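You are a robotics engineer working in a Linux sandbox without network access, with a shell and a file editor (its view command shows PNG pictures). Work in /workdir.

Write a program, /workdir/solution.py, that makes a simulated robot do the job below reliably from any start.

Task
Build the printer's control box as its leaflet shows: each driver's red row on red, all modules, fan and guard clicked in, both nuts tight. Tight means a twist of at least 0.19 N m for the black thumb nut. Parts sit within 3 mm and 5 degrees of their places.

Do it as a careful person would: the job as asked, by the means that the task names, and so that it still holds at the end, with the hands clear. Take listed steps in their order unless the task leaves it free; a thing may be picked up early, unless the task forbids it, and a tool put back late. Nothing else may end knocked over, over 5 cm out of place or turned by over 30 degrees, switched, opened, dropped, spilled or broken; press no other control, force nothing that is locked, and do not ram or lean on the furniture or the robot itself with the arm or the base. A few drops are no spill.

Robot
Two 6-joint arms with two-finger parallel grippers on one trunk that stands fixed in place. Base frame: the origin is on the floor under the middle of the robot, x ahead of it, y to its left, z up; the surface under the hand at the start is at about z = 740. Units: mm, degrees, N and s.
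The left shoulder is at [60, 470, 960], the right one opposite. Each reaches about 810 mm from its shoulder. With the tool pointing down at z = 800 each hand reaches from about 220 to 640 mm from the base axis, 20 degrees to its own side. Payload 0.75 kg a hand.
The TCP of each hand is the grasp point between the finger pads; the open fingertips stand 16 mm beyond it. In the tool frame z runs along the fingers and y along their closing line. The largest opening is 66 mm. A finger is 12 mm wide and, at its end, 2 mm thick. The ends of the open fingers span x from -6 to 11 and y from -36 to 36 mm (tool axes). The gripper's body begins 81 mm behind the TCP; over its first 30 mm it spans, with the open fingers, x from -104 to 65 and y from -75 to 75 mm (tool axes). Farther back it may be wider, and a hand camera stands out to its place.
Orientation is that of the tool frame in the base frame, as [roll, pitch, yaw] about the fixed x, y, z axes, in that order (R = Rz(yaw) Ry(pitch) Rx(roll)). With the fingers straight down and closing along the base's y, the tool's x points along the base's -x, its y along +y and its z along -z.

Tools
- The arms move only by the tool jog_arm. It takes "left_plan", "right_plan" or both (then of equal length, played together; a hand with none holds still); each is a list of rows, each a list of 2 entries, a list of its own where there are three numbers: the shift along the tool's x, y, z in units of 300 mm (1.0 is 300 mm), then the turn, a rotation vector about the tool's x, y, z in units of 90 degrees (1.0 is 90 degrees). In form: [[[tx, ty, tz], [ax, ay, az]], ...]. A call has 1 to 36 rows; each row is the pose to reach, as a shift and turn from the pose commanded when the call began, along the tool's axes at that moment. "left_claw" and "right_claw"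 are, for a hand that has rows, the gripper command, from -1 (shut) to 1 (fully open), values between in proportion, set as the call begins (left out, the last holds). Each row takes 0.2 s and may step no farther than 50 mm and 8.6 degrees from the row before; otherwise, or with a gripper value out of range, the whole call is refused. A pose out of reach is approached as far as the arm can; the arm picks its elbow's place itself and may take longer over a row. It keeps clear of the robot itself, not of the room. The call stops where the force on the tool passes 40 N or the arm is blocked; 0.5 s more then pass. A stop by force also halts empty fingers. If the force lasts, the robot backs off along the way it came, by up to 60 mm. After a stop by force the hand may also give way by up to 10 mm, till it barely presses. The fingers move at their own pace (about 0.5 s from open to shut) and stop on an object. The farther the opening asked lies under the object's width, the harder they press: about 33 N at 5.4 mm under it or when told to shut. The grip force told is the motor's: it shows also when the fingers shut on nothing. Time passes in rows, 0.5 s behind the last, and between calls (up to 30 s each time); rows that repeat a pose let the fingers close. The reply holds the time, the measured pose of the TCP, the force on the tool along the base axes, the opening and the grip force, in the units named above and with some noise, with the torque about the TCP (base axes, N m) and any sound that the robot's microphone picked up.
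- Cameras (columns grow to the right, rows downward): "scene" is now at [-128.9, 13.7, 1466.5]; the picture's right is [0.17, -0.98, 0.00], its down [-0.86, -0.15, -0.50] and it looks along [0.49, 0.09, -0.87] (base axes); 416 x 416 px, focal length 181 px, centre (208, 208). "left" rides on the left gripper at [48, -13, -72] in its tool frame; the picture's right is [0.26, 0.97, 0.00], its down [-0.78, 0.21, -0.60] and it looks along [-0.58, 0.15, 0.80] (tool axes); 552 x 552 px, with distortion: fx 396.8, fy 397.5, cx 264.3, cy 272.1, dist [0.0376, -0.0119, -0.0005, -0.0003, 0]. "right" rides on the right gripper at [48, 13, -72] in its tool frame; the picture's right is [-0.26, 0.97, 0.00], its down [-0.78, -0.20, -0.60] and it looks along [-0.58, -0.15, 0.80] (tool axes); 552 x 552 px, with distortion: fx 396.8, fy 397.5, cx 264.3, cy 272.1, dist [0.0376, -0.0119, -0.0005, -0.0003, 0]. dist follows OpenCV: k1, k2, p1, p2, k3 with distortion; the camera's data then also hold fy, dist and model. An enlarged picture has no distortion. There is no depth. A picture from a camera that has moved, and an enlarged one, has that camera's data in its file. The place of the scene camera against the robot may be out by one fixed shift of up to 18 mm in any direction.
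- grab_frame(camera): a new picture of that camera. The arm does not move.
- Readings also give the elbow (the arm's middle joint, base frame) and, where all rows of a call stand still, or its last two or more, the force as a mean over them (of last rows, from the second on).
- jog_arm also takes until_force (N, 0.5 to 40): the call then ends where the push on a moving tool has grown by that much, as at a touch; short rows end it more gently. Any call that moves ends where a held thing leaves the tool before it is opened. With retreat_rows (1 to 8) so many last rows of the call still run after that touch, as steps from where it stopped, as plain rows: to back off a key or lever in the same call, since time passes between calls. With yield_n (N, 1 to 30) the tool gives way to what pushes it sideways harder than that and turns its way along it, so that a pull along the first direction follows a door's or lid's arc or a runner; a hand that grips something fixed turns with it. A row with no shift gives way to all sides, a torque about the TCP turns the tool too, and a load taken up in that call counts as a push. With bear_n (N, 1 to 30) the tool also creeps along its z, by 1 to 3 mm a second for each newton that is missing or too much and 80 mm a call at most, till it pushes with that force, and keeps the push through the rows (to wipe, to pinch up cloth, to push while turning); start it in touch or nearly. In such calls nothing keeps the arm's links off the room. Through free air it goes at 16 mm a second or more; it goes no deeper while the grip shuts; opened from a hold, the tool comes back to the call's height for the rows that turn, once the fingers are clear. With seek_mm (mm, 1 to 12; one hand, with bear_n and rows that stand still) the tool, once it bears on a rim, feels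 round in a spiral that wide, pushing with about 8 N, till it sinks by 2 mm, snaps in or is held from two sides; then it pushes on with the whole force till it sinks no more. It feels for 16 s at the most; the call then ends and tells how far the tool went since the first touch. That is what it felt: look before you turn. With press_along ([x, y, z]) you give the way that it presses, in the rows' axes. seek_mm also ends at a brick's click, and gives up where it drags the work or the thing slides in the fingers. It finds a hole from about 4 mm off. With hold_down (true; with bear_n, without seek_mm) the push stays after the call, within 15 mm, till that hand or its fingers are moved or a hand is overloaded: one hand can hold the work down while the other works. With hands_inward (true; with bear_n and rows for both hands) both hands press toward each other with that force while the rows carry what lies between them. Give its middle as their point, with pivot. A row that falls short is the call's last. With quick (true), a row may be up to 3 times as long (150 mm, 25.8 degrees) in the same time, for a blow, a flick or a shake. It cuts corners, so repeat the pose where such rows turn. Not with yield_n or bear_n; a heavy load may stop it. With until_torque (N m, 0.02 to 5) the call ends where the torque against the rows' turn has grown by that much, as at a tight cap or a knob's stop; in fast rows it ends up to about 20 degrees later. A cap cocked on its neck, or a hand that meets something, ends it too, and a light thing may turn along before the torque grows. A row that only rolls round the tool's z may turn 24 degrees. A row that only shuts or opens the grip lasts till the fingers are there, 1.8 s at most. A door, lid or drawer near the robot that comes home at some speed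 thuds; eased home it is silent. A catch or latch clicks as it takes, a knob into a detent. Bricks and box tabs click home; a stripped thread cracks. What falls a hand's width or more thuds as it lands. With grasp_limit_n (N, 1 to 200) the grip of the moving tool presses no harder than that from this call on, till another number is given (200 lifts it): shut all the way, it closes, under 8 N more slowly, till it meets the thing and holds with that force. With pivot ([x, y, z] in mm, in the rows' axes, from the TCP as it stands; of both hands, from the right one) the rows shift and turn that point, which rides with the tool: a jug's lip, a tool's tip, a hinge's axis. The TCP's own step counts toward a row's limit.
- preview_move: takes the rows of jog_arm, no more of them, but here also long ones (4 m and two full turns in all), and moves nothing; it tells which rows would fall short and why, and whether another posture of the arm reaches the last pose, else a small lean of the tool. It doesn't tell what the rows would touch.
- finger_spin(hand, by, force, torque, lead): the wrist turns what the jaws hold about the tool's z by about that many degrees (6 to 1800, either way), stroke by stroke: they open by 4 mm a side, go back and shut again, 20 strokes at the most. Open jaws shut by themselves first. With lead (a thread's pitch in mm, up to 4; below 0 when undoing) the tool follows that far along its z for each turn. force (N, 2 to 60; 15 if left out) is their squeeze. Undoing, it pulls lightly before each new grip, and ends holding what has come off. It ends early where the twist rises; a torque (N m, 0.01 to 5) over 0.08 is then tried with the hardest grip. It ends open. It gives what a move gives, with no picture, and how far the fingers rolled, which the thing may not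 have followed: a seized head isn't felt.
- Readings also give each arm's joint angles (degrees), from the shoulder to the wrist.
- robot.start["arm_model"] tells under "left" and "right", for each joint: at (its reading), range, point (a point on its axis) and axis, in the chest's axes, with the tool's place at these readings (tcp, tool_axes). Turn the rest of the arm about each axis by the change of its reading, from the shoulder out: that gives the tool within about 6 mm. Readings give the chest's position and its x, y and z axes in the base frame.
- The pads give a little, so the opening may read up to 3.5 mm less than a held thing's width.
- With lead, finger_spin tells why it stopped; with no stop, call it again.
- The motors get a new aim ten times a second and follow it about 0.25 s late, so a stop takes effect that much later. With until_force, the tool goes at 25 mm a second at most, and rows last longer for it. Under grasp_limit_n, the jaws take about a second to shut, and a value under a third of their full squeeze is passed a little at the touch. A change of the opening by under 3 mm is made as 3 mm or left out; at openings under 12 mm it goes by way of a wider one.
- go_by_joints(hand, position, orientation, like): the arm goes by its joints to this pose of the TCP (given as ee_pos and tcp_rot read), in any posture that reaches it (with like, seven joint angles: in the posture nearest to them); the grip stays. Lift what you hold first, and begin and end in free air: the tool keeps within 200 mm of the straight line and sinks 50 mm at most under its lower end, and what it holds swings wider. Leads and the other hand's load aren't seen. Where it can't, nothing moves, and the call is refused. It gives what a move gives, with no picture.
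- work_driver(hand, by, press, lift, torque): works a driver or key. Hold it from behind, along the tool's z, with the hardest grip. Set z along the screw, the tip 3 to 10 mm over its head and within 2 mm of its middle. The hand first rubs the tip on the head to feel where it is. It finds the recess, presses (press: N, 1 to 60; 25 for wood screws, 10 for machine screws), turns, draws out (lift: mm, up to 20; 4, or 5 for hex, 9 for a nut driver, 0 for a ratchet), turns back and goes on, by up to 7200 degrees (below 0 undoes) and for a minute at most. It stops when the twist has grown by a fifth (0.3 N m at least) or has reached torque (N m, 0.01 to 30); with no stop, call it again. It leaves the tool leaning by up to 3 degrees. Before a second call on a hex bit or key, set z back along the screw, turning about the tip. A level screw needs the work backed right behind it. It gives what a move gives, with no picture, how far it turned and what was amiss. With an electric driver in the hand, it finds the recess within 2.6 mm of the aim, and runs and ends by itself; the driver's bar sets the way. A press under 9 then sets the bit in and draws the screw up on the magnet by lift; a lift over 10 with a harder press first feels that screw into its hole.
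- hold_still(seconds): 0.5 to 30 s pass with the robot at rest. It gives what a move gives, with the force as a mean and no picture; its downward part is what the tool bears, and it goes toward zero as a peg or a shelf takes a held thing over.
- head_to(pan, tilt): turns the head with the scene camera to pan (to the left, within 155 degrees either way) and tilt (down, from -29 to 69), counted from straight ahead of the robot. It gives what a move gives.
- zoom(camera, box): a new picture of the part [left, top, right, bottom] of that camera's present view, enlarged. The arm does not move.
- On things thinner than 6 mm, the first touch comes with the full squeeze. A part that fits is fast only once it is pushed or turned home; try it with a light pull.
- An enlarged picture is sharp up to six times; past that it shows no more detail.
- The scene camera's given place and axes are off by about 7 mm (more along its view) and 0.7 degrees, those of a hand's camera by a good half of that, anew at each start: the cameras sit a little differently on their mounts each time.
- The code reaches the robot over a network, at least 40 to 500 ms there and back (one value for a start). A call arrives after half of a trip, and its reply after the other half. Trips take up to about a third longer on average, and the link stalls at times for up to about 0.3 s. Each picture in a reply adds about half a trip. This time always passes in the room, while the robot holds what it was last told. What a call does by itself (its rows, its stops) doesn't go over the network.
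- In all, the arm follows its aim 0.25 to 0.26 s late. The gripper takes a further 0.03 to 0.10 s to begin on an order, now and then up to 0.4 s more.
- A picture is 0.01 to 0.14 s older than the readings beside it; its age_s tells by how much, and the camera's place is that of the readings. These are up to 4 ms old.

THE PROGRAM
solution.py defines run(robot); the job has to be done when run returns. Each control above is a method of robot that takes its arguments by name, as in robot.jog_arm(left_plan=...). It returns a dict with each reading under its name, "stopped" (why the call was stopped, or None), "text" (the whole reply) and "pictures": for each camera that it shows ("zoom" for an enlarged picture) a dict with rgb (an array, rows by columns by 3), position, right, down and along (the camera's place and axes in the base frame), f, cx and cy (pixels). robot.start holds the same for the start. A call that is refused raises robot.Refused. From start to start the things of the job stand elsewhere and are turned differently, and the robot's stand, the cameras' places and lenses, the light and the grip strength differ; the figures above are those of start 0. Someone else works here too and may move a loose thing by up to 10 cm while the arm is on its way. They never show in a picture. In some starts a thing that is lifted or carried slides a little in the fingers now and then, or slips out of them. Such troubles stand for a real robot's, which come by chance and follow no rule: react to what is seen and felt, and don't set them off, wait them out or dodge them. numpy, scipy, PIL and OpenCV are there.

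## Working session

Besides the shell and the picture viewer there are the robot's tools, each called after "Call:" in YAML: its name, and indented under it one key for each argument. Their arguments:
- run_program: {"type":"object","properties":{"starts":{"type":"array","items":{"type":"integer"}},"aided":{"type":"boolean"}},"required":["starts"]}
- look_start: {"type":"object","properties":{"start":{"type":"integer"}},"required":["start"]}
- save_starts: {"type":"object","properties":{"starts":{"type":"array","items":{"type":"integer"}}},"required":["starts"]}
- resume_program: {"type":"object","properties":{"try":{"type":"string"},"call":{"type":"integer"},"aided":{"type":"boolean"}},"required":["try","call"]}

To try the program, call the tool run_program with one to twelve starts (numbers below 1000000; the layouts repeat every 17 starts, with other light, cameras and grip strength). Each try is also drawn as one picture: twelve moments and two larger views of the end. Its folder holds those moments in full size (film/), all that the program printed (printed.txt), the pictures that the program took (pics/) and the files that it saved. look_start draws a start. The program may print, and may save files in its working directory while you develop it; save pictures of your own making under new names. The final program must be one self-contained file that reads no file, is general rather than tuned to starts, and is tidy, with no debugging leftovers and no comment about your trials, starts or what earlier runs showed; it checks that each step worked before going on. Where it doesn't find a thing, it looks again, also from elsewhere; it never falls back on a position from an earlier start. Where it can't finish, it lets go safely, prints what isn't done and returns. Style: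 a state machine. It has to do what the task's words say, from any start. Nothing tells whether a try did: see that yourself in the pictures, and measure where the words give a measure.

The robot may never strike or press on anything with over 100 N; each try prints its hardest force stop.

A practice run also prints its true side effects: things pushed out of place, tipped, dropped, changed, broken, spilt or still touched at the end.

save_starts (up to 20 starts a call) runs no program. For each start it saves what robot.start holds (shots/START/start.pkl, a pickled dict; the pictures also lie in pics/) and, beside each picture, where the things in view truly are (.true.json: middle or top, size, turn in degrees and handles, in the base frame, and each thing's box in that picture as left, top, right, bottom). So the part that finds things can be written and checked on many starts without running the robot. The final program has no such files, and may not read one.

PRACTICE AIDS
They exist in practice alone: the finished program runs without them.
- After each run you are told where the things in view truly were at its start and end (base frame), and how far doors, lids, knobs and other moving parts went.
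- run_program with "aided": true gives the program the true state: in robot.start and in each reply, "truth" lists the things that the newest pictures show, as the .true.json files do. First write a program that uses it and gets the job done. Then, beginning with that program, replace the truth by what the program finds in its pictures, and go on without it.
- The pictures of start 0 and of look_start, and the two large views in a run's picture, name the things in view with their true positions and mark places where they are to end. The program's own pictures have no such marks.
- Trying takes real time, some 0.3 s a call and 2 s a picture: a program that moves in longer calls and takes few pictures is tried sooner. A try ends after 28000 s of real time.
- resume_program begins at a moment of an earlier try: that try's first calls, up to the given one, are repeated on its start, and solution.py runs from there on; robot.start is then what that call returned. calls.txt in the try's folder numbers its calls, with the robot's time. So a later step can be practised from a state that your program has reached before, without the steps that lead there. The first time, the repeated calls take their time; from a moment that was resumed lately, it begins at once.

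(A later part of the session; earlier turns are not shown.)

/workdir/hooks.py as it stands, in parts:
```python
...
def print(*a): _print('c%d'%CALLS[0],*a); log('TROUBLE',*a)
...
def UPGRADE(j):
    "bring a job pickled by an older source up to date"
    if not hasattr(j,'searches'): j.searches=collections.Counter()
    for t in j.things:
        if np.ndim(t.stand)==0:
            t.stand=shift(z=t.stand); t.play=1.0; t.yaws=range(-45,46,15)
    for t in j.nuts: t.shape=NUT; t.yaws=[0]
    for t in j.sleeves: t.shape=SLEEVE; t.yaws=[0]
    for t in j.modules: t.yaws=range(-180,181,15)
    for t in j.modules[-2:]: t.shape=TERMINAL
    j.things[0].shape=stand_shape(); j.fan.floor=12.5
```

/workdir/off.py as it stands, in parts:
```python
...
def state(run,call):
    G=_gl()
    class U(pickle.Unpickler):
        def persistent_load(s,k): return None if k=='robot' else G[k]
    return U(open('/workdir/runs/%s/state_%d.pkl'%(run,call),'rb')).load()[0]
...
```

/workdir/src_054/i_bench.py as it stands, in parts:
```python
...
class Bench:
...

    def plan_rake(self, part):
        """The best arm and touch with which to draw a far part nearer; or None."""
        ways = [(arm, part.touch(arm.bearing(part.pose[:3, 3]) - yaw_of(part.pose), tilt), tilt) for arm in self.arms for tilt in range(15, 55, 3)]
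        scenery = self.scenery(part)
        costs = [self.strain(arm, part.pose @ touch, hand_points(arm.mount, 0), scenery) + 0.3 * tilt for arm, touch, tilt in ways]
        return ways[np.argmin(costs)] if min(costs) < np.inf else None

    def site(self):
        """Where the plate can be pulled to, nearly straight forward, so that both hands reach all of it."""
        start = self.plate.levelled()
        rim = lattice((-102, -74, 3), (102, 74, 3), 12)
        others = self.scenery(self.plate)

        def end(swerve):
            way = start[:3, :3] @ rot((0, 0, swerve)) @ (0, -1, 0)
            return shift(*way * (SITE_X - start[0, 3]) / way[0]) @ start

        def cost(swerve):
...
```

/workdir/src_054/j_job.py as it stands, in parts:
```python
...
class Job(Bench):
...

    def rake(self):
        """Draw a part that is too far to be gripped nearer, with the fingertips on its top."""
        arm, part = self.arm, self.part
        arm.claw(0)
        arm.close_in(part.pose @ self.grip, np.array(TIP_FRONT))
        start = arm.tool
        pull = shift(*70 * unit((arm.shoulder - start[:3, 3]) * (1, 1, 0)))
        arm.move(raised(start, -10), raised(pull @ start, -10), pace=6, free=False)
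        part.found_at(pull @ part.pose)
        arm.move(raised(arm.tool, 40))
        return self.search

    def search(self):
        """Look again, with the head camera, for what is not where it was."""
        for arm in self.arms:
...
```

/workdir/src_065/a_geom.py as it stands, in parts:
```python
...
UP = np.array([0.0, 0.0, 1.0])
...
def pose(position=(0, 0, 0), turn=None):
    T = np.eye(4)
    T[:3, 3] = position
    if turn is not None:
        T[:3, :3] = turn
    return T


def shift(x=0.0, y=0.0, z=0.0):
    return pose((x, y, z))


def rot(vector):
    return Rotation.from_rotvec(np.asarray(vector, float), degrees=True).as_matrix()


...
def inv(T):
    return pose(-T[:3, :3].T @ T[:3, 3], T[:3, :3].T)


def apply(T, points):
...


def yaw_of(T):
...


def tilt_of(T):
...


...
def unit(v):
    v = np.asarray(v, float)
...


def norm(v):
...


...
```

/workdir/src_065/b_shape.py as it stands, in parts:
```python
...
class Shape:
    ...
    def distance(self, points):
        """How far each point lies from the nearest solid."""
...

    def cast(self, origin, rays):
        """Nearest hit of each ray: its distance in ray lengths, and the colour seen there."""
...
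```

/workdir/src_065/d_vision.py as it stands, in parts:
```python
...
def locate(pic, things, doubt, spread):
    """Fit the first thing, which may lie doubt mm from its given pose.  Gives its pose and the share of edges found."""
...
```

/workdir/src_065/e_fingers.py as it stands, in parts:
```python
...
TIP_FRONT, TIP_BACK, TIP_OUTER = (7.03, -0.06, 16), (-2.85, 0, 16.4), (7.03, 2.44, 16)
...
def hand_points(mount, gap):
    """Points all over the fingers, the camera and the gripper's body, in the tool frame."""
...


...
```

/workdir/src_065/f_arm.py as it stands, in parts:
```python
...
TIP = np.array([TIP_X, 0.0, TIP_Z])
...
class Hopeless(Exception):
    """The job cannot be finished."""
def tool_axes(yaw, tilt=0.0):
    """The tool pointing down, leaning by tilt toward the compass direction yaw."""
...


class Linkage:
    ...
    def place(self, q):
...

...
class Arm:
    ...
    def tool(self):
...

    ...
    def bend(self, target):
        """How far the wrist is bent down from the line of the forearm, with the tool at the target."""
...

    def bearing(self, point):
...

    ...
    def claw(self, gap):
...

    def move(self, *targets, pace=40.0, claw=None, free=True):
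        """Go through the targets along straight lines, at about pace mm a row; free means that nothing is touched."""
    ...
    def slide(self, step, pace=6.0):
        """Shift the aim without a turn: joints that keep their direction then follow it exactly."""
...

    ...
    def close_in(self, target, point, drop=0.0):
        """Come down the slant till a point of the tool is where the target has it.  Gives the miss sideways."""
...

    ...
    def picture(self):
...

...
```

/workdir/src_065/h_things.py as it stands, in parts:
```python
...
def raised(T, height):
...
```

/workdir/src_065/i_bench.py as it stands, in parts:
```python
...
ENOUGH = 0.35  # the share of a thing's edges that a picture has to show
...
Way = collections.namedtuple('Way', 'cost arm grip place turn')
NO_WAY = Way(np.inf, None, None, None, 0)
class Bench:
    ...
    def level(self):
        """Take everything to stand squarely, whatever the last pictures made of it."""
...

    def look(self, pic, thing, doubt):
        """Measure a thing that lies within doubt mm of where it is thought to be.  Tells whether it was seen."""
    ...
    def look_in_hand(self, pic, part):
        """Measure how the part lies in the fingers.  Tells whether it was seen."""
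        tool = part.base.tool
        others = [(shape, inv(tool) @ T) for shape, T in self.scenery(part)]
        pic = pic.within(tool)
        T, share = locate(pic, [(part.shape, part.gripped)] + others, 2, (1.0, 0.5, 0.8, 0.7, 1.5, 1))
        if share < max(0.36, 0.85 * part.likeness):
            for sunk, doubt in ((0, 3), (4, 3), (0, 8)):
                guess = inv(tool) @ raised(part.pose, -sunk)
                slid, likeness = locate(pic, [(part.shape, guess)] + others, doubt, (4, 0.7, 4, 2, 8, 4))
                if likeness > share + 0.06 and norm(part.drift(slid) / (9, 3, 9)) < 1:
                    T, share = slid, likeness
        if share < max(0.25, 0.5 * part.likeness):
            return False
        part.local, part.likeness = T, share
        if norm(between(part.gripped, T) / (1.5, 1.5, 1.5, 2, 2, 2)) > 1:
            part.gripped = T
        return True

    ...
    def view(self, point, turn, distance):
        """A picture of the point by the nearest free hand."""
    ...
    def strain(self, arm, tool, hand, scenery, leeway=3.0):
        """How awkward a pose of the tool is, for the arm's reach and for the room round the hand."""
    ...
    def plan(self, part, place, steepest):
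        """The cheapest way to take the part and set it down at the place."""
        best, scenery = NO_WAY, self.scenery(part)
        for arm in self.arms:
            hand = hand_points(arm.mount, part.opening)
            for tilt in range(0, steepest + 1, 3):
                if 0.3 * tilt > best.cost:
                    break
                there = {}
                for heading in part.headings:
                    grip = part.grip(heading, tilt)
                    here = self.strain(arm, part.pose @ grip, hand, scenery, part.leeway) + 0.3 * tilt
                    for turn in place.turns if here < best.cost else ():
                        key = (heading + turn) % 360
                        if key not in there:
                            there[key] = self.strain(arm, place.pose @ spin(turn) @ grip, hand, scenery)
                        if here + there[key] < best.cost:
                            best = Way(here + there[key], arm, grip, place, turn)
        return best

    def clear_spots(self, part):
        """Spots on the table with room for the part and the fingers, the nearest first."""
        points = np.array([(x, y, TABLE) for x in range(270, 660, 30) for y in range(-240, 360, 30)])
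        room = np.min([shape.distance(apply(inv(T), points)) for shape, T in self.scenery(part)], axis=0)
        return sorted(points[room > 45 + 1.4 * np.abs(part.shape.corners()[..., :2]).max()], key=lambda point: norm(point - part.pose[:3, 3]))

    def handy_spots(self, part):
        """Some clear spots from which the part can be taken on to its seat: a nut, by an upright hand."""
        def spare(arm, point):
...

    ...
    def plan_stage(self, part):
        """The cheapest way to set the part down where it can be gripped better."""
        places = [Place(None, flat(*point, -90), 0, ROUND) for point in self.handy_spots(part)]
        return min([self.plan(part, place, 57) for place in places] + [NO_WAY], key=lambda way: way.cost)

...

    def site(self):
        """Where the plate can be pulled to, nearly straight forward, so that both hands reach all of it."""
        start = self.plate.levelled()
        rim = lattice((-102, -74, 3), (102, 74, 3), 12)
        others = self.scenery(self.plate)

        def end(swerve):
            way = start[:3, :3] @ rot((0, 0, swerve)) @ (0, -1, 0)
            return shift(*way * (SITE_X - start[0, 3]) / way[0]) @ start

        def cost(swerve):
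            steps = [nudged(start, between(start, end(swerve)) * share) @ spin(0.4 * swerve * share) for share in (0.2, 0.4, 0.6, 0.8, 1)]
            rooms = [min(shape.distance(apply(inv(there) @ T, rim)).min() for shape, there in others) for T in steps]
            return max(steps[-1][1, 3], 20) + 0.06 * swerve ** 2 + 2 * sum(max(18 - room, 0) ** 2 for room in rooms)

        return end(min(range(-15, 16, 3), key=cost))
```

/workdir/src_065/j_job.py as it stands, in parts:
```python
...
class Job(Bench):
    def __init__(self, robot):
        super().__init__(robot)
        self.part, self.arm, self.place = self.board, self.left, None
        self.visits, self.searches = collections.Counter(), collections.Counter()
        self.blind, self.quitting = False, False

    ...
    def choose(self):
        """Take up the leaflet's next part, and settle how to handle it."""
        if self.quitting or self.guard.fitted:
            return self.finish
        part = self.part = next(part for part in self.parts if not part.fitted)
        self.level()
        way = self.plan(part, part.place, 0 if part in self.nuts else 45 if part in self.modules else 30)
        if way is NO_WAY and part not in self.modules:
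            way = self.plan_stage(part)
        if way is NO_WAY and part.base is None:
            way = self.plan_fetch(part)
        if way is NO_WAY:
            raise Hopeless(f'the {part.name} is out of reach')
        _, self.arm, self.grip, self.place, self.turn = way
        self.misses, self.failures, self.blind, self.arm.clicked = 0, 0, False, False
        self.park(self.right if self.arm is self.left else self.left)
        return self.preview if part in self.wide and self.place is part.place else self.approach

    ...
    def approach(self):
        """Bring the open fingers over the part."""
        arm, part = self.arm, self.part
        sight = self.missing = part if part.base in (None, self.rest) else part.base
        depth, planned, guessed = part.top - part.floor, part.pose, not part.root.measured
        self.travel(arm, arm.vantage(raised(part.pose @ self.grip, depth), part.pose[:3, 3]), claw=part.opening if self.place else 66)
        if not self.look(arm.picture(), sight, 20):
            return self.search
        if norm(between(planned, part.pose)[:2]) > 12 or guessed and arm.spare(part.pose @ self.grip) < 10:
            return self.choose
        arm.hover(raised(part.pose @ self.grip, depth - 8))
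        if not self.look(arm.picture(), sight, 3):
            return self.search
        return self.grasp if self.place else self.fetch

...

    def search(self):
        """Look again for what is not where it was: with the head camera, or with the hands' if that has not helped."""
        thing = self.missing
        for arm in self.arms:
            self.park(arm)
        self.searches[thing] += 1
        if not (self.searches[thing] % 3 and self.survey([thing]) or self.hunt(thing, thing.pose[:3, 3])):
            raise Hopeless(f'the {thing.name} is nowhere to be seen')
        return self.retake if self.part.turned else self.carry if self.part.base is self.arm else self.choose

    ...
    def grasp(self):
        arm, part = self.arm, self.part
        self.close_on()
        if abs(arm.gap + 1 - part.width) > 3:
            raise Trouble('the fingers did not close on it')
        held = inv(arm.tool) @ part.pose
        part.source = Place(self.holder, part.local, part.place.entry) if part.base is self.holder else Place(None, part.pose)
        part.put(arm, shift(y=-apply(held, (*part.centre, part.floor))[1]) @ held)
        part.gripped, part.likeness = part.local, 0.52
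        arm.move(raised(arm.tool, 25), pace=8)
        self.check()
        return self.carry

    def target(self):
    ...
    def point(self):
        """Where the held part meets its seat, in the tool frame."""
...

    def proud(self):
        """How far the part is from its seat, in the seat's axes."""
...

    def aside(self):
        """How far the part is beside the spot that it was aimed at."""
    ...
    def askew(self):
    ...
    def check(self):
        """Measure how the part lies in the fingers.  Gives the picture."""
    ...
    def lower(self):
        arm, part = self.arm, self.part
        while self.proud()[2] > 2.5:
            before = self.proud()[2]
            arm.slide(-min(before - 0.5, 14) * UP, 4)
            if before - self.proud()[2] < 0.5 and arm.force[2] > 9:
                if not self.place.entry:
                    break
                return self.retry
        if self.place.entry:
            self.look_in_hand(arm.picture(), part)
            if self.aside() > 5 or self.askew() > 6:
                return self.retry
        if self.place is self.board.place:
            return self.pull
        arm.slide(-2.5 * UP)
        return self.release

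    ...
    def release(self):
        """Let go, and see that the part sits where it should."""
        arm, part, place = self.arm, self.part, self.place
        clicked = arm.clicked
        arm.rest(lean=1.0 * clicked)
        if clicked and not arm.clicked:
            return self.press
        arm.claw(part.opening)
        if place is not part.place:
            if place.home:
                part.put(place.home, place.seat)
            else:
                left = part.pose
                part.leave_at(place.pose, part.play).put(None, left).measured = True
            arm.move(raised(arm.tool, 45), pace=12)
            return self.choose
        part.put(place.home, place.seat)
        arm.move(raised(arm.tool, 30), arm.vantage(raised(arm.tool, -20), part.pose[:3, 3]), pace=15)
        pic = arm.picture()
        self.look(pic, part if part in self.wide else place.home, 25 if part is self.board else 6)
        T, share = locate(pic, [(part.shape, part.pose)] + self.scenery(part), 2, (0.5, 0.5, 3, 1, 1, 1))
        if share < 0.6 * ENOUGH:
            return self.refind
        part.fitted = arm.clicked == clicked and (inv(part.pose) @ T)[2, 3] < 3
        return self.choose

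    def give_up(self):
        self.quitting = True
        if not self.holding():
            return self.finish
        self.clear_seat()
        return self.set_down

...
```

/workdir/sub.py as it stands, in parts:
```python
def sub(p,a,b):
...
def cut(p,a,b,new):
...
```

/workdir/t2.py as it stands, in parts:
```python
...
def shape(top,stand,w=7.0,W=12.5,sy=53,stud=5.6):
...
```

View /workdir/pics/m.png

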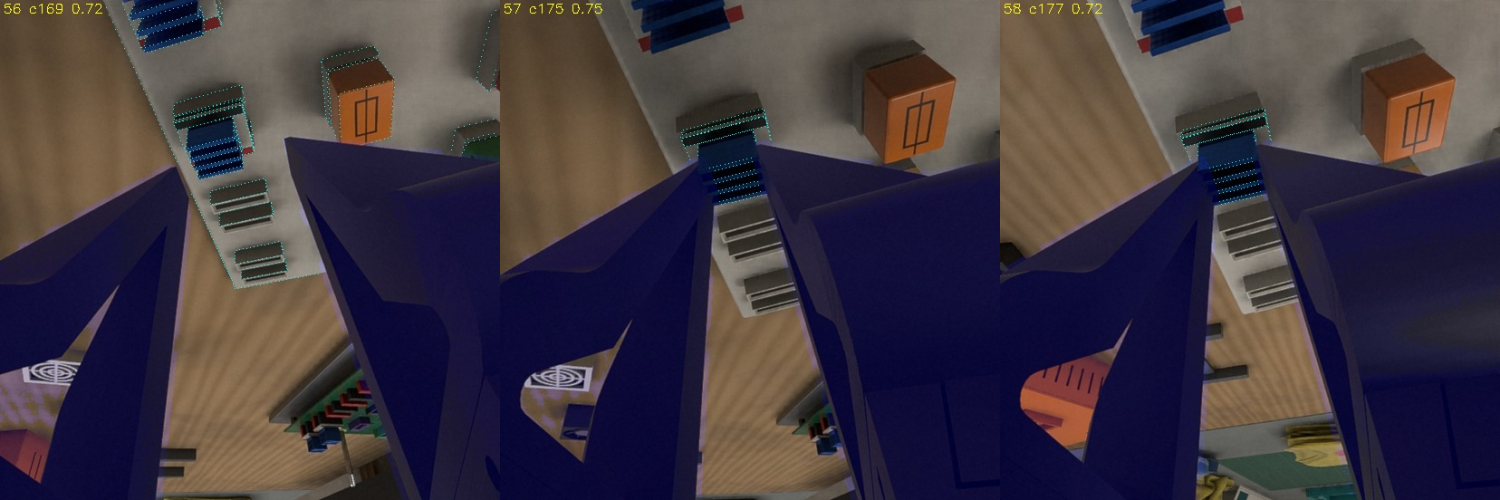

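```bash
cd /workdir; cat > e1.py <<'E'
from sub import *
# 1 false slides
cut('src/i_bench.py',"        if share < max(0.36, 0.85 * part.likeness):","        if share < max(0.25, 0.5 * part.likeness):",
'''        if share < max(0.36, 0.85 * part.likeness):
            best = share
            for sunk, doubt in ((0, 3), (4, 3), (0, 8)):
                guess = inv(tool) @ raised(part.pose, -sunk)
                slid, likeness = locate(pic, [(part.shape, guess)] + others, doubt, (4, 0.7, 4, 2, 8, 4))
                drift = part.drift(slid)
                merit = likeness - 0.06 - 0.04 * norm(tool[:2, :3] @ drift)
                if merit > best and norm(drift / (9, 3, 9)) < 1:
                    T, share, best = slid, likeness, merit
''')
sub('src/i_bench.py','"""Measure how the part lies in the fingers.  Tells whether it was seen."""','"""Measure how the part lies in the fingers, where it is likelier to slide down than sideways.  Tells whether it was seen."""')
# 2
sub('src/j_job.py',"if self.aside() > 5 or self.askew() > 6:","if norm(self.proud()[:2]) > 4.5 or self.askew() > 6:")
# 3
sub('src/j_job.py','''        arm.move(raised(arm.tool, 25), pace=8)
        self.check()
        return self.carry
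''','''        return self.lift

    def lift(self):
        """Lift the part.  If the holder comes up with it, set both down again for a new grip."""
        arm, part = self.arm, self.part
        arm.move(raised(arm.tool, 25), pace=8)
        pic, holder = self.check(), part.source.home
        if holder is None or self.look(pic, holder, 3) or self.look(pic, holder, 12):
            return self.carry
        self.place = part.source
        arm.move(self.place.pose @ inv(part.local), pace=6, free=False)
        arm.slide(-(self.proud()[2] + 1) * UP)
        return self.release
''')
# 4
cut('src/j_job.py',"        pic = arm.picture()\n        self.look(pic, part if part in self.wide","    def give_up",
'''        if not (part in self.nuts or self.seated(arm.picture()) or self.seated(self.view(part.pose[:3, 3], 30, 200))):
            return self.refind
        part.fitted = arm.clicked == clicked
        return self.choose

    def seated(self, pic):
        """Whether the picture shows the part down on its seat."""
        part = self.part
        self.look(pic, part if part in self.wide else part.place.home, 25 if part is self.board else 6)
        T, share = locate(pic, [(part.shape, part.pose)] + self.scenery(part), 2, (0.5, 0.5, 3, 1, 1, 1))
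        return share > 0.6 * ENOUGH and (inv(part.pose) @ T)[2, 3] < 3

''')
# 5
cut('src/j_job.py',"        way = self.plan(part, part.place, 0 if","        _, self.arm, self.grip",
'''        for planner, self.take in ((self.plan_fit, self.grasp), (self.plan_stage, self.grasp),
                                   (self.plan_fetch, self.fetch), (self.plan_rake, self.rake)):
            way = planner(part)
            if way is not NO_WAY:
                break
        else:
            raise Hopeless(f'the {part.name} is out of reach')
''')
sub('src/j_job.py',"return self.grasp if self.place else self.fetch","return self.take")
sub('src/j_job.py','''    def search(self):
''','''    def rake(self):
        """Draw a part nearer that no grip reaches, with the shut fingertips pressed on its top."""
        arm, part = self.arm, self.part
        touch = part.pose @ self.grip
        arm.claw(0)
        arm.close_in(touch, TIP)
        pull = shift(*35 * unit((arm.shoulder - part.pose[:3, 3]) * (1, 1, 0)))
        arm.slide(-7 * UP)
        arm.move(raised(pull @ touch, -7), pace=5, free=False)
        arm.move(raised(arm.tool, 45), pace=12)
        return self.search

    def search(self):
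''')
sub('src/i_bench.py','''    def clear_spots(self, part):
''','''    def plan_fit(self, part):
        """The cheapest way to take the part straight to its seat."""
        return self.plan(part, part.place, 0 if part in self.nuts else 45 if part in self.modules else 30)

    def clear_spots(self, part):
''')
sub('src/i_bench.py',"for point in self.handy_spots(part)]\n","for point in self.handy_spots(part) if part not in self.modules]\n")
sub('src/i_bench.py','''        best, scenery = NO_WAY, self.scenery(part)
        for arm in self.arms:
            hand = hand_points(arm.mount, 66)
''','''        best, scenery = NO_WAY, self.scenery(part)
        for arm in self.arms if part.base is None else ():
            hand = hand_points(arm.mount, 66)
''')
sub('src/i_bench.py','''    def site(self):
''','''    def plan_rake(self, part):
        """The cheapest way to set the fingertips on a far part, so far inside its near edge that it does not tip."""
        best, scenery = NO_WAY, self.scenery(part)
        for arm in self.arms if part.base is None else ():
            hand, heading = hand_points(arm.mount, 0), arm.bearing(part.pose[:3, 3]) - yaw_of(part.pose)
            line = [rot((0, 0, heading)) @ (-back, 0, 100) for back in range(130)]
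            tops = [point - part.shape.cast(point, -UP[None])[0][0] * UP for point in line if part.shape.distance(point[None] * (1, 1, 0))[0] < 0.1]
            for margin, tilt in itertools.product((6, 9, 12), range(24, 58, 3)):
                R, spot = tool_axes(heading, tilt), tops[max(-1 - margin - int(0.3 * tops[-1][2]), -len(tops))]
                grip = pose(spot - R @ TIP_FRONT, R)
                cost = self.strain(arm, part.pose @ grip, hand, scenery, part.leeway + 5) + 0.1 * tilt - 2 * margin
                if cost < best.cost:
                    best = Way(cost, arm, grip, None, 0)
        return best

    def site(self):
''')
E
python e1.py; cat off.py | head -40; grep "== state" runs/065_start128/log.txt | tail -8; ./L 065_start128 | tail -22
```

```text
from dev import *
import json,re,os
from PIL import Image
def _gl():
    G={'m%d'%k:m for k,m in enumerate(MODULES)}; G.update(DRIVER=DRIVER,TERMINAL=TERMINAL,SLEEVE=SLEEVE,NUT=NUT)
    for k,v in list(sys.modules['dev'].__dict__.items()):
        if isinstance(v,type): G['c'+k]=v
    return G
def state(run,call):
    G=_gl()
    class U(pickle.Unpickler):
        def persistent_load(s,k): return None if k=='robot' else G[k]
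    return U(open('/workdir/runs/%s/state_%d.pkl'%(run,call),'rb')).load()[0]
def states(run): return sorted(int(re.findall(r'_(\d+).pkl',f)[0]) for f in glob.glob('/workdir/runs/%s/state_*.pkl'%run))
def data(run,call):
    calls=[int(l.split()[0]) for l in open('/workdir/runs/%s/calls.txt'%run) if l.strip().endswith('zoom')]
    files=sorted(glob.glob('/workdir/runs/%s/pics/*_zoom.json'%run),key=lambda f:int(os.path.basename(f).split('_')[0]))
    f=files[calls.index(call)-len(calls)]
    d=json.load(open(f)); d['rgb']=np.array(Image.open(f[:-4]+'png').convert('RGB')); return d
def nominal(run,arm): return inv(arm.linkage.tool)@camera_pose(json.load(open('/workdir/runs/%s/pics/000_%s.json'%(run,arm.name))))
def pic_at(run,call,arm,gap):
    d=data(run,call); reading=camera_pose(d)@inv(nominal(run,arm))
    arm.q=arm.linkage.solve(reading,arm.posture(reading)); arm.gap=gap
    pic=Picture(d,arm.tool@arm.mount); hide_fingers(pic,arm.tool,gap); return pic
== state choose at call 945
== state approach at call 945
== state choose at call 947
== state approach at call 947
== state search at call 951
== state choose at call 961
== state approach at call 961
== state choose at call 963
 v282 c951 look doubt 3 share 0.01 moved [-0.96 -0.21 -0.35 -0 0 0] 0.3s
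== state search at call 951
-- search fan guard 
 c952 l move err [-3.44 -1.97 0.69 0.29 0.18 0.02] F[3 -1 -7] gap 58.7/0
 <953 grab_frame> taken
 search merit 0.85 (array([703.37, 71.67, 740]), -78, 0) 0.7s
== state choose at call 961
-- choose fan guard @2115s
== state approach at call 961
-- approach fan guard l tilt 48 fetch 
 c962 l move err [0.64 4.44 2.76 0.23 -0.26 0.45] F[-5 4 4] gap 65.7/0
 v283 c963 look doubt 20 share 0.79 moved [-4.72 -1.27 -1.49 -0.01 0.05 -0.57] 0.3s
== state choose at call 963
-- choose fan guard @2120s
TROUBLE Giving up: the fan guard is out of reach.
-- give_up fan guard 
-- finish fan guard 
 c965 l move err [1.1 0.02 -0.82 -0.29 -0.01 -0.06] F[1 -0 -7] gap 65.7/0
 c966 r rest F[4 -0 6] gap 39.3/0
 c967 r claw 59 F[4 0 5] gap 59.4/0
-- report fan guard 
TROUBLE Not done: fan guard.
```

```bash
cd /workdir; cat > e2.py <<'E'
from sub import *
sub('src/i_bench.py',"tops = [point - part.shape.cast(point, -UP[None])[0][0] * UP for point in line if part.shape.distance(point[None] * (1, 1, 0))[0] < 0.1]",
"tops = [point - fall * UP for point in line for fall in part.shape.cast(point, -UP[None])[0] if fall < np.inf]")
E
python e2.py; cat dev.py | head; cat > q2.py <<'E'
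from off import *
j=state('065_start128',963); j.level()
p=j.guard
t=time.time(); w=j.plan_rake(p); print(time.time()-t,w.cost,w.arm and w.arm.name, w.grip, p.pose[:3,3], p.leeway)
if w.arm: print(w.arm.spare(p.pose@w.grip), 180-tilt_of(w.grip), apply(w.grip,TIP_FRONT), w.arm.bend(p.pose@w.grip))
E
python q2.py
```

```text
import pickle,glob,time,sys
for _f in sorted(glob.glob('/workdir/src/*.py')): exec(compile(open(_f).read(),_f,'exec'))
from pk import sheet
np.set_printoptions(precision=2,suppress=True,linewidth=170)
def rd(r,h): return pose(r[h+'_ee_pos'],Rotation.from_euler('xyz',r[h+'_tcp_rot'],degrees=True).as_matrix())
def overlay(pic,things,scale=1,spacing=3,im=None,col=(0,255,255)):
    if im is None:
        im=pic.rgb.copy(); im[pic.clear==0]//=2; im[pic.clear==0,2]+=60
        im=cv2.resize(im,None,fx=scale,fy=scale,interpolation=cv2.INTER_CUBIC)
    P=visible_edges(pic,things,spacing)[0]
0.026146411895751953 14.912959872683285 left [[ -0.44  -0.72   0.54 -21.55]
 [ -0.45   0.69   0.56 -22.3 ]
 [ -0.78   0.    -0.63  25.14]
 [  0.     0.     0.     1.  ]] [698.64  70.4  740.  ] 3.0
2.600637847917028 50.99999999999997 [-15.95 -16.57   9.61] 12.525563855918959
```

```bash
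cd /workdir; cat > e3.py <<'E'
from sub import *
sub('src/j_job.py',"self.part, self.arm, self.place = self.board, self.left, None","self.part, self.arm, self.place, self.take = self.board, self.left, None, self.grasp")
sub('hooks.py',"    if not hasattr(j,'searches')","    if not hasattr(j,'take'): j.take=j.grasp if j.place else j.fetch\n    if not hasattr(j,'searches')")
E
python e3.py; ./B 065_start125 165 "UNTIL=lambda j,n: n=='choose' and j.modules[3].fitted"
```

```text
(no output)
```

Call:
resume_program:
  try: "065_start125"
  call: 165

```text
start 125: the program ran to its end; ended at 431 s after 51 calls; force stops 0; side effects: none; picture: runs/066_start125/film.png
truly, at the start (base frame, mm): steel base plate middle [448.0, 78.0, 775.0], turned -97.0 degrees; main board middle [499.0, 356.0, 766.0], turned -93.0 degrees; vented hood middle [685.0, 329.0, 772.0], turned -75.0 degrees; spacer sleeve middle [619.0, -53.0, 766.0], turned 79.0 degrees; motor driver middle [462.0, -115.0, 761.0], turned -64.0 degrees; motor driver middle [479.0, -151.0, 761.0], turned -64.0 degrees; motor driver middle [497.0, -187.0, 761.0], turned -64.0 degrees; motor driver middle [514.0, -223.0, 761.0], turned -64.0 degrees; motor driver middle [473.0, -243.0, 761.0], turned -64.0 degrees; radio module middle [420.0, -135.0, 757.0], turned -64.0 degrees; heat sink middle [438.0, -171.0, 758.0], turned -64.0 degrees; heater relay middle [455.0, -207.0, 759.0], turned -64.0 degrees; terminal block middle [396.0, -192.0, 759.0], turned -64.0 degrees; red blade fuse middle [414.0, -228.0, 760.0], turned -64.0 degrees; yellow blade fuse middle [431.0, -264.0, 760.0], turned -64.0 degrees; cooling fan middle [574.0, 142.0, 750.0], turned -103.0 degrees
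truly, at the end (base frame, mm): steel base plate middle [303.0, 62.0, 775.0], turned -94.0 degrees; main board middle [303.0, 61.0, 770.0], turned -94.0 degrees; vented hood middle [685.0, 329.0, 772.0], turned -75.0 degrees; spacer sleeve middle [619.0, -53.0, 766.0], turned 79.0 degrees; motor driver middle [349.0, 116.0, 774.0], turned -93.0 degrees; motor driver middle [347.0, 87.0, 774.0], turned -94.0 degrees; motor driver middle [345.0, 58.0, 774.0], turned -94.0 degrees; motor driver middle [343.0, 29.0, 774.0], turned -94.0 degrees; radio module middle [421.0, -135.0, 757.0], turned -64.0 degrees; heat sink middle [439.0, -171.0, 758.0], turned -64.0 degrees; cooling fan middle [574.0, 142.0, 750.0], turned -103.0 degrees; fan guard middle [583.0, 37.0, 745.0], turned -99.0 degrees; module holder middle [448.0, -189.0, 748.0], turned -64.0 degrees; peg strip middle [614.0, -79.0, 750.0], turned -101.0 degrees; board rest middle [499.0, 356.0, 747.0], turned -93.0 degrees; folded yellow t-shirt middle [382.0, 785.0, 771.0], turned -89.0 degrees
```

```bash
cd /workdir; ./L | head -48; ./B 065_start128 963
```

```text
== state approach at call 165
-- approach driver 3 r tilt 12 
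 c166 r move err [1.64 -0.08 -1.54 0.36 -0.01 -0.04] F[-6 -4 2] gap 28.8/0
 v0 c167 look doubt 20 share 0.75 moved [0.23 0.35 -0.22 -0.2 -0.15 -0.13] 0.3s
 c168 r move err [1.19 1.02 3.37 0.02 0.11 0.58] F[-12 -8 3] gap 28.8/0
 v1 c169 look doubt 3 share 0.73 moved [-0.24 -0.26 -0.12 -0.17 -0.01 0.12] 0.2s
-- grasp driver 3 
 c170 r slide [0.86 4.68 -14.4] F[-14 -8 3] gap 28.8/0
 c171 r slide [0.82 2.33 -6.71] F[-13 -7 5] gap 28.8/0
 c172 r slide [0.91 1.93 -4.63] F[-15 -8 4] gap 28.8/0
 c173 r rest F[6 4 -1] gap 13.9/33
-- lift driver 3 
 c174 r move err [-0.71 -0.81 -1.96 -0.08 -0.04 0.18] F[-0 0 -7] gap 13.9/33
 v2 c175 look_in_hand doubt 2 share 0.78 moved [-0.6 -0.02 -0.19 -0 0.08 -0.1] 0.2s
 v3 c175 look doubt 3 share 0.65 moved [0.81 0.32 -0.45 -0.19 -0.01 0.14] 0.2s
-- carry driver 3 
 c176 r move err [0.41 0.93 0.85 0.26 -0.21 -0.27] proud [15.69 4.91 77.35] F[2 2 5] gap 13.9/33
 v4 c177 look_in_hand doubt 2 share 0.82 moved [-0.56 0.03 -0.18 -0.06 0.06 -0.07] 0.2s
 v5 c177 look doubt 10 share 0.71 moved [0.22 0.17 0.66 0.18 -0.1 -0.1] 0.2s
== state offer at call 177
-- offer driver 3 
 c178 r move err [0.17 -0.5 0.24 -0.19 0.08 -0.03] proud [10.74 2.97 28.77] F[-10 -18 2] gap 13.9/33
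 v6 c179 look_in_hand doubt 2 share 0.80 moved [-0.56 0.02 -0.24 -0.03 -0.05 -0.05] 0.2s
 v7 c179 look doubt 2 share 0.61 moved [-0.46 -0.13 1.1 0.44 -0.39 -0.01] 0.2s
 c180 r slide [-1.54 5.21 -10.66] proud [4.58 0.99 17.89] F[-10 -19 2] gap 13.9/34
 c181 r slide [0 1.92 -6.36] proud [2.5 1.38 11.26] F[-10 -18 2] gap 13.9/33
 c182 r slide [-0.87 1.34 -2.95] proud [1 0.12 7.76] F[-10 -19 2] gap 13.9/33
 c183 r slide [0.09 0.58 -1.25] proud [0.34 -0.32 7.97] F[-8 -13 3] gap 13.9/33
 c183 r close_in miss [0.39 0.35 -1.47] askew [-0.11 0.33 -0.03] proud [0.34 -0.32 7.97] F[-8 -13 3] gap 13.9/33
-- press driver 3 
 c184 r slide [-0 -0 -1.5] proud [0.04 -0.12 6.18] F[-8 -15 4] gap 13.9/33
 c185 r wiggle 8 proud [0.76 -0.43 1.45] F[-4 -7 8] gap 13.9/33
 c186 r wiggle 12 proud [0.88 -0.51 1.43] F[-10 -15 11] gap 13.9/32
 <187 jog_arm> heard: snap
 c187 r wiggle 16 proud [0.8 -0.48 0.4] F[-9 -14 12] gap 13.9/33
-- release driver 3 
 c188 r rest proud [0.71 -0.59 0.4] F[-12 -20 4] gap 13.9/34
 c189 r claw 28.8 proud [1.65 -0.65 -1.32] F[-12 -19 2] gap 28.8/0
 c190 r move err [1.03 -1.25 -0.33 0.15 -0.25 -0.25] F[12 23 -3] gap 28.8/0
 v8 c191 look doubt 6 share 0.70 moved [-0.59 -0.62 1.44 0.05 -0.41 -0.43] 0.3s
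 v9 c191 seated doubt 2 share 0.85 moved [-0.05 -0.05 0.28 0.15 0.21 0.23] 0.1s
== state choose at call 191
-- choose driver 3 @39s
== state approach at call 191
-- approach driver 4 r tilt 3 
 c192 r move err [0.42 0.9 0.02 -0.33 0.09 0.02] F[-0 1 4] gap 28.8/0
 v10 c193 look doubt 20 share 0.70 moved [0.39 0.04 -0.51 -0.27 -0.18 -0.05] 0.3s
 c194 r move err [0.27 1.41 0.72 0.04 0.1 0.31] F[-14 -8 3] gap 28.8/0
```

Call:
resume_program:
  try: "065_start128"
  call: 963

```text
start 128: the program ran to its end; ended at 2345 s after 287 calls; force stops 0; side effects: none; picture: runs/067_start128/film.png
truly, at the start (base frame, mm): steel base plate middle [466.0, 96.0, 775.0], turned -89.0 degrees; main board middle [467.0, 319.0, 766.0], turned -104.0 degrees; vented hood middle [642.0, 315.0, 772.0], turned -90.0 degrees; spacer sleeve middle [582.0, 0.0, 766.0], turned 87.0 degrees; motor driver middle [432.0, -108.0, 761.0], turned -59.0 degrees; motor driver middle [453.0, -142.0, 761.0], turned -59.0 degrees; motor driver middle [473.0, -177.0, 761.0], turned -59.0 degrees; motor driver middle [494.0, -211.0, 761.0], turned -59.0 degrees; motor driver middle [455.0, -235.0, 761.0], turned -59.0 degrees; radio module middle [393.0, -132.0, 757.0], turned -59.0 degrees; heat sink middle [413.0, -166.0, 758.0], turned -59.0 degrees; heater relay middle [434.0, -201.0, 759.0], turned -59.0 degrees; red blade fuse middle [395.0, -224.0, 760.0], turned -59.0 degrees; yellow blade fuse middle [416.0, -259.0, 760.0], turned -59.0 degrees; cooling fan middle [683.0, 126.0, 750.0], turned -98.0 degrees; fan guard middle [597.0, 82.0, 745.0], turned -94.0 degrees
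truly, at the end (base frame, mm): steel base plate middle [293.0, 56.0, 775.0], turned -91.0 degrees; main board middle [293.0, 55.0, 770.0], turned -91.0 degrees; vented hood middle [292.0, 57.0, 780.0], turned -91.0 degrees; spacer sleeve middle [295.0, 136.0, 780.0], turned 29.0 degrees; motor driver middle [335.0, 113.0, 774.0], turned -91.0 degrees; cooling fan middle [292.0, 57.0, 813.0], turned -91.0 degrees; fan guard middle [689.0, 69.0, 745.0], turned -78.0 degrees; black thumb nut middle [294.0, 136.0, 810.0], turned 115.0 degrees; black thumb nut middle [291.0, -24.0, 810.0], turned 63.0 degrees; poppy pane middle [433.0, -430.0, 792.0], turned -90.0 degrees; poppy pane middle [469.0, -430.0, 792.0], turned -90.0 degrees; poppy pane middle [505.0, -430.0, 792.0], turned -90.0 degrees; lantern base middle [485.0, -590.0, 760.0], turned -90.0 degrees; panel rack middle [485.0, -430.0, 750.0], turned -90.0 degrees; poppy pane middle [537.0, -430.0, 792.0], turned -90.0 degrees; folded yellow t-shirt middle [382.0, 785.0, 771.0], turned -89.0 degrees
c1245 Giving up: the fan guard has had too many tries.
c1250 Not done: fan guard.
done 317s
```

```bash
cd /workdir; ./L | head -60; python vs.py 067_start128 3 500 0 1 2
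```

```text
== state choose at call 963
-- choose fan guard @0s
== state approach at call 963
-- approach fan guard l tilt 51 fetch 
 c964 l move err [1.44 -0.21 3.77 -0.06 -0.11 -0.21] F[1 -2 5] gap 65.7/0
 v0 c965 look doubt 20 share 0.80 moved [-0.2 -0.29 -1.67 0.05 0.02 -0.01] 0.5s
 c966 l move err [-0.43 0.33 -1 0.06 -0 -0.01] F[-17 12 6] gap 65.7/0
 v1 c967 look doubt 3 share 0.74 moved [0.59 -0.55 -1.67 0.04 0.13 -0.04] 0.3s
-- rake fan guard 
 c968 l claw 0 F[-15 10 6] gap 0.0/25
 c969 l slide [1.54 -4.49 -10.2] F[-19 11 6] gap 0.0/26
 c970 l slide [1.1 -2.54 -5.72] F[-20 14 7] gap 0.0/25
 c971 l slide [-0.49 -1.99 -3.66] F[-18 12 7] gap 0.0/26
 c972 l slide [0.08 -0.15 -2.59] F[-17 12 8] gap 0.0/25
 c972 l close_in miss [0.03 -0.38 -2.49] askew [-0.05 -0.63 0.13] F[-17 12 8] gap 0.0/25
 c973 l slide [-0 -0 -7] F[-16 10 10] gap 0.0/25
 c974 l move err [0.8 -0.59 -0.24 -0.03 -0.06 -0.01] F[18 -12 -10] gap 0.0/26
 c975 l move err [0.99 1.85 -3.66 0.15 0.26 0.59] F[14 -10 -9] gap 0.0/26
== state search at call 975
-- search fan guard 
 c976 l move err [2.05 2.42 -2.64 -0.56 -0.09 -0.35] F[2 -0 -7] gap 0.0/26
 <977 grab_frame> taken
 search merit 0.85 (array([703.38, 71.8 , 740]), -77, 0) 0.8s
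== state choose at call 985
-- choose fan guard @19s
== state approach at call 985
-- approach fan guard l tilt 48 fetch 
 c986 l move err [1.09 0.02 0.72 0.04 0.03 -0.15] F[-1 0 4] gap 66.0/0
 v2 c987 look doubt 20 share 0.79 moved [-4.86 -1.59 -1.6 -0.02 0.09 -0.82] 0.4s
== state choose at call 987
-- choose fan guard @24s
== state approach at call 987
-- approach fan guard l tilt 51 fetch 
 c988 l move err [0.43 0.78 0.69 0.02 -0.04 0.42] F[3 -1 5] gap 66.0/0
 v3 c989 look doubt 20 share 0.80 moved [-0.21 -0 -1.65 0.04 0.05 0.11] 0.3s
 c990 l move err [-2.02 -2.39 2.47 -0.04 -0.08 -0.2] F[-13 10 6] gap 66.0/0
 v4 c991 look doubt 3 share 0.75 moved [0.46 0.13 -1.98 0.06 0.19 -0.07] 0.3s
-- rake fan guard 
 c992 l claw 0 F[-14 8 6] gap 0.0/23
 c993 l slide [3.52 -0.54 -14.35] F[-18 9 7] gap 0.0/23
 c994 l slide [2.04 -1.38 -4.4] F[-21 11 6] gap 0.0/22
 c995 l slide [-0.81 -1.06 -5.68] F[-18 11 8] gap 0.0/23
 c996 l slide [-1.42 -1.93 -2.59] F[-13 10 8] gap 0.0/22
 c996 l close_in miss [-0.78 -1.13 -2.74] askew [-0.49 -0.78 -0.21] F[-13 10 8] gap 0.0/22
 c997 l slide [-0 -0 -7] F[-16 10 11] gap 0.0/23
 c998 l move err [1.09 -0.27 -0.04 -0.11 -0.43 -0.05] F[20 -11 -10] gap 0.0/22
 c999 l move err [0.13 -0.3 -2.86 0.16 0.14 -0.32] F[17 -10 -10] gap 0.0/22
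== state search at call 999
-- search fan guard 
 c1000 l move err [-0.91 -0.89 -4.73 -0.5 -0.01 0.34] F[4 0 -6] gap 0.0/22
 c1001 l move err [1.95 1.8 7.82 0.14 -0.48 0.05] F[-20 14 -2] gap 66.0/0
 v5 c1002 search doubt 5 share 0.82 moved [-0.23 0.21 0.53 -0.09 0.23 0.06] 0.2s
 v6 c1002 search doubt 5 share 0.22 moved [-5.77 4.17 2.63 -2.12 1.31 0.11] 0.1s
 v7 c1002 search doubt 5 share 0.14 moved [-0.35 0.19 -0.98 5.73 -2.08 6.26] 0.1s
 v8 c1002 search doubt 5 share 0.21 moved [-1.15 0.47 0.89 -2.37 0.25 -1.94] 0.1s
 v9 c1002 search doubt 5 share 0.25 moved [3.33 -1.94 -0.95 1.69 0.76 2.37] 0.1s
 search merit 0.87 (array([697.91, 70.57, 738.68]), -78, 0) 1.4s
 c1003 l move err [1.1 -2.43 1.52 -0.7 -0.7 0.21] F[3 -3 3] gap 66.0/0
 v10 c1004 hunt doubt 12 share 0.78 moved [-1.09 -0.22 0.82 -0.07 0.63 0.14] 0.3s
== state choose at call 1004
```

View /workdir/pics/m.png

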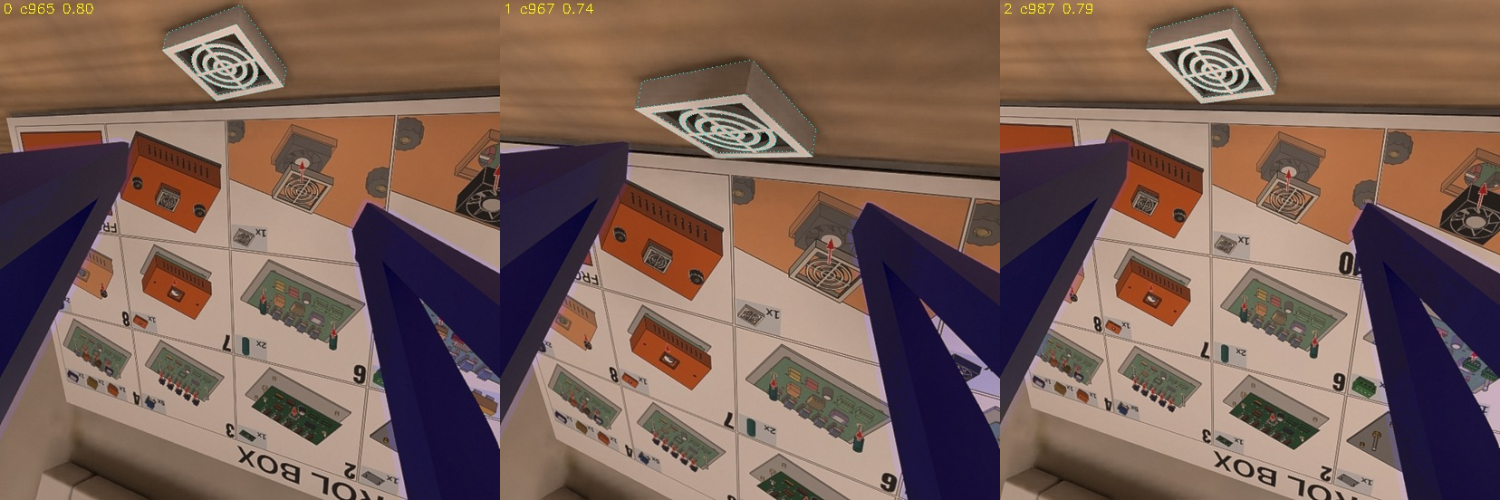

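```bash
cd /workdir; ./B 065_start128 963 "
def rake(self):
    arm, part = self.arm, self.part
    touch = part.pose @ self.grip
    def tell(): log('   tip',apply(inv(part.pose)@arm.tool,TIP_FRONT),arm.q)
    arm.claw(0)
    arm.close_in(touch, TIP); tell()
    out=unit((arm.shoulder - part.pose[:3, 3]) * (1, 1, 0))
    for k in range(3): arm.slide(-4 * UP); tell()
    keep(arm.picture().rgb.copy())
    for k in range(8):
        arm.slide(6*out); tell()
        if k%2: keep(arm.picture().rgb.copy())
    arm.move(raised(arm.tool, 45), pace=12)
    arm.claw(66); self.look(arm.picture(),part,30)
Job.rake=rake
"
```

```text
(no output)
```

Call:
resume_program:
  try: "065_start128"
  call: 963

```text
start 128: the program ran to its end; ended at 1885 s after 28 calls; force stops 0; side effects: none; picture: runs/068_start128/film.png
truly, at the start (base frame, mm): steel base plate middle [466.0, 96.0, 775.0], turned -89.0 degrees; main board middle [467.0, 319.0, 766.0], turned -104.0 degrees; vented hood middle [642.0, 315.0, 772.0], turned -90.0 degrees; spacer sleeve middle [582.0, 0.0, 766.0], turned 87.0 degrees; motor driver middle [432.0, -108.0, 761.0], turned -59.0 degrees; motor driver middle [453.0, -142.0, 761.0], turned -59.0 degrees; motor driver middle [473.0, -177.0, 761.0], turned -59.0 degrees; motor driver middle [494.0, -211.0, 761.0], turned -59.0 degrees; motor driver middle [455.0, -235.0, 761.0], turned -59.0 degrees; radio module middle [393.0, -132.0, 757.0], turned -59.0 degrees; heat sink middle [413.0, -166.0, 758.0], turned -59.0 degrees; heater relay middle [434.0, -201.0, 759.0], turned -59.0 degrees; red blade fuse middle [395.0, -224.0, 760.0], turned -59.0 degrees; yellow blade fuse middle [416.0, -259.0, 760.0], turned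 -59.0 degrees; cooling fan middle [683.0, 126.0, 750.0], turned -98.0 degrees; fan guard middle [597.0, 82.0, 745.0], turned -94.0 degrees
truly, at the end (base frame, mm): steel base plate middle [293.0, 56.0, 775.0], turned -91.0 degrees; vented hood middle [292.0, 57.0, 780.0], turned -91.0 degrees; cooling fan middle [292.0, 57.0, 813.0], turned -91.0 degrees; fan guard middle [694.0, 69.0, 745.0], turned -82.0 degrees; black thumb nut middle [294.0, 136.0, 810.0], turned 115.0 degrees; black thumb nut middle [291.0, -24.0, 810.0], turned 63.0 degrees; peg strip middle [580.0, -25.0, 750.0], turned -93.0 degrees; control box leaflet middle [827.0, 50.0, 873.0], turned -90.0 degrees; board rest middle [467.0, 319.0, 747.0], turned -104.0 degrees; module holder middle [419.0, -187.0, 748.0], turned -58.0 degrees; poppy pane middle [433.0, -430.0, 792.0], turned -90.0 degrees; poppy pane middle [469.0, -430.0, 792.0], turned -90.0 degrees; poppy pane middle [505.0, -430.0, 792.0], turned -90.0 degrees; lantern base middle [485.0, -590.0, 760.0], turned -90.0 degrees; panel rack middle [485.0, -430.0, 750.0], turned -90.0 degrees; poppy pane middle [537.0, -430.0, 792.0], turned -90.0 degrees
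done 22s
```

```bash
cd /workdir; ./L | tail -32; python vs.py 068_start128 3 500 2 3 4 5 6 7
```

```text
 c968 l claw 0 F[-18 10 5] gap 0.0/26
 c969 l slide [3.2 -1.86 -9.84] F[-21 12 6] gap 0.0/26
 c970 l slide [0.89 -2.56 -5.73] F[-21 12 7] gap 0.0/25
 c971 l slide [-1.18 -2.81 -3.16] F[-18 12 7] gap 0.0/25
 c972 l slide [0.34 -1.86 -2.21] F[-21 13 7] gap 0.0/25
 c972 l close_in miss [-1.13 0.71 -2.21] askew [-0.29 -0.45 -0.15] F[-21 13 7] gap 0.0/25
 tip [-15.01 -15.58 11.79] [32.24 66.71 49.35 1.22 14.19 -1.4]
 c973 l slide [-0 -0 -4] F[-12 8 9] gap 0.0/25
 tip [-14.27 -15.17 11.85] [32.26 66.83 49.26 1.17 13.86 -1.34]
 c974 l slide [-0 -0 -4] F[-16 10 10] gap 0.0/26
 tip [-12.72 -13.8 11.81] [32.28 67.32 48.42 1.12 13.91 -1.27]
 c975 l slide [-0 -0 -4] F[-8 5 10] gap 0.0/26
 tip [-10.92 -12.34 11.81] [32.3 67.82 47.67 1.06 13.65 -1.2]
 c977 l slide [-5.08 3.19 0] F[18 -11 6] gap 0.0/26
 tip [-14.16 -15.89 11.43] [32.32 66.43 51.08 1.13 11.04 -1.33]
 c978 l slide [-5.08 3.19 0] F[17 -10 6] gap 0.0/26
 tip [-17.54 -19.29 11.64] [32.32 65.2 53.64 1.3 9.71 -1.51]
 c980 l slide [-5.08 3.19 0] F[17 -10 6] gap 0.0/25
 tip [-21.43 -23.69 11.37] [32.33 63.85 56.65 1.84 7.95 -1.91]
 c981 l slide [-5.08 3.19 0] F[23 -15 -1] gap 0.0/25
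 tip [-27.16 -29.75 2.74] [32.33 63.29 59.34 2.72 6.52 -2.92]
 c983 l slide [-5.08 3.19 0] F[22 -12 1] gap 0.0/25
 tip [-31.42 -33.68 2.72] [32.31 62.11 61.83 3.19 5.3 -3.47]
 c984 l slide [-5.08 3.19 0] F[22 -11 -0] gap 0.0/25
 tip [-35.5 -38.07 2.43] [32.34 60.98 64.37 3.25 3.9 -3.39]
 c986 l slide [-5.08 3.19 0] F[20 -12 -2] gap 0.0/25
 tip [-39.03 -41.81 2.42] [32.36 60.03 66.39 4.14 2.92 -4.27]
 c987 l slide [-5.08 3.19 0] F[22 -11 -2] gap 0.0/26
 tip [-42.59 -45.66 2.53] [32.4 59.08 68.54 6.2 1.63 -6.31]
 c989 l move err [0.77 0.39 -2.13 0.09 0.05 -0.13] F[15 -10 -9] gap 0.0/26
 c990 l claw 66 F[-1 0 -0] gap 66.0/0
 v7 c991 look doubt 30 share 0.76 moved [5.8 0.8 -1.49 -0.05 0.17 -4.14] 0.3s
```

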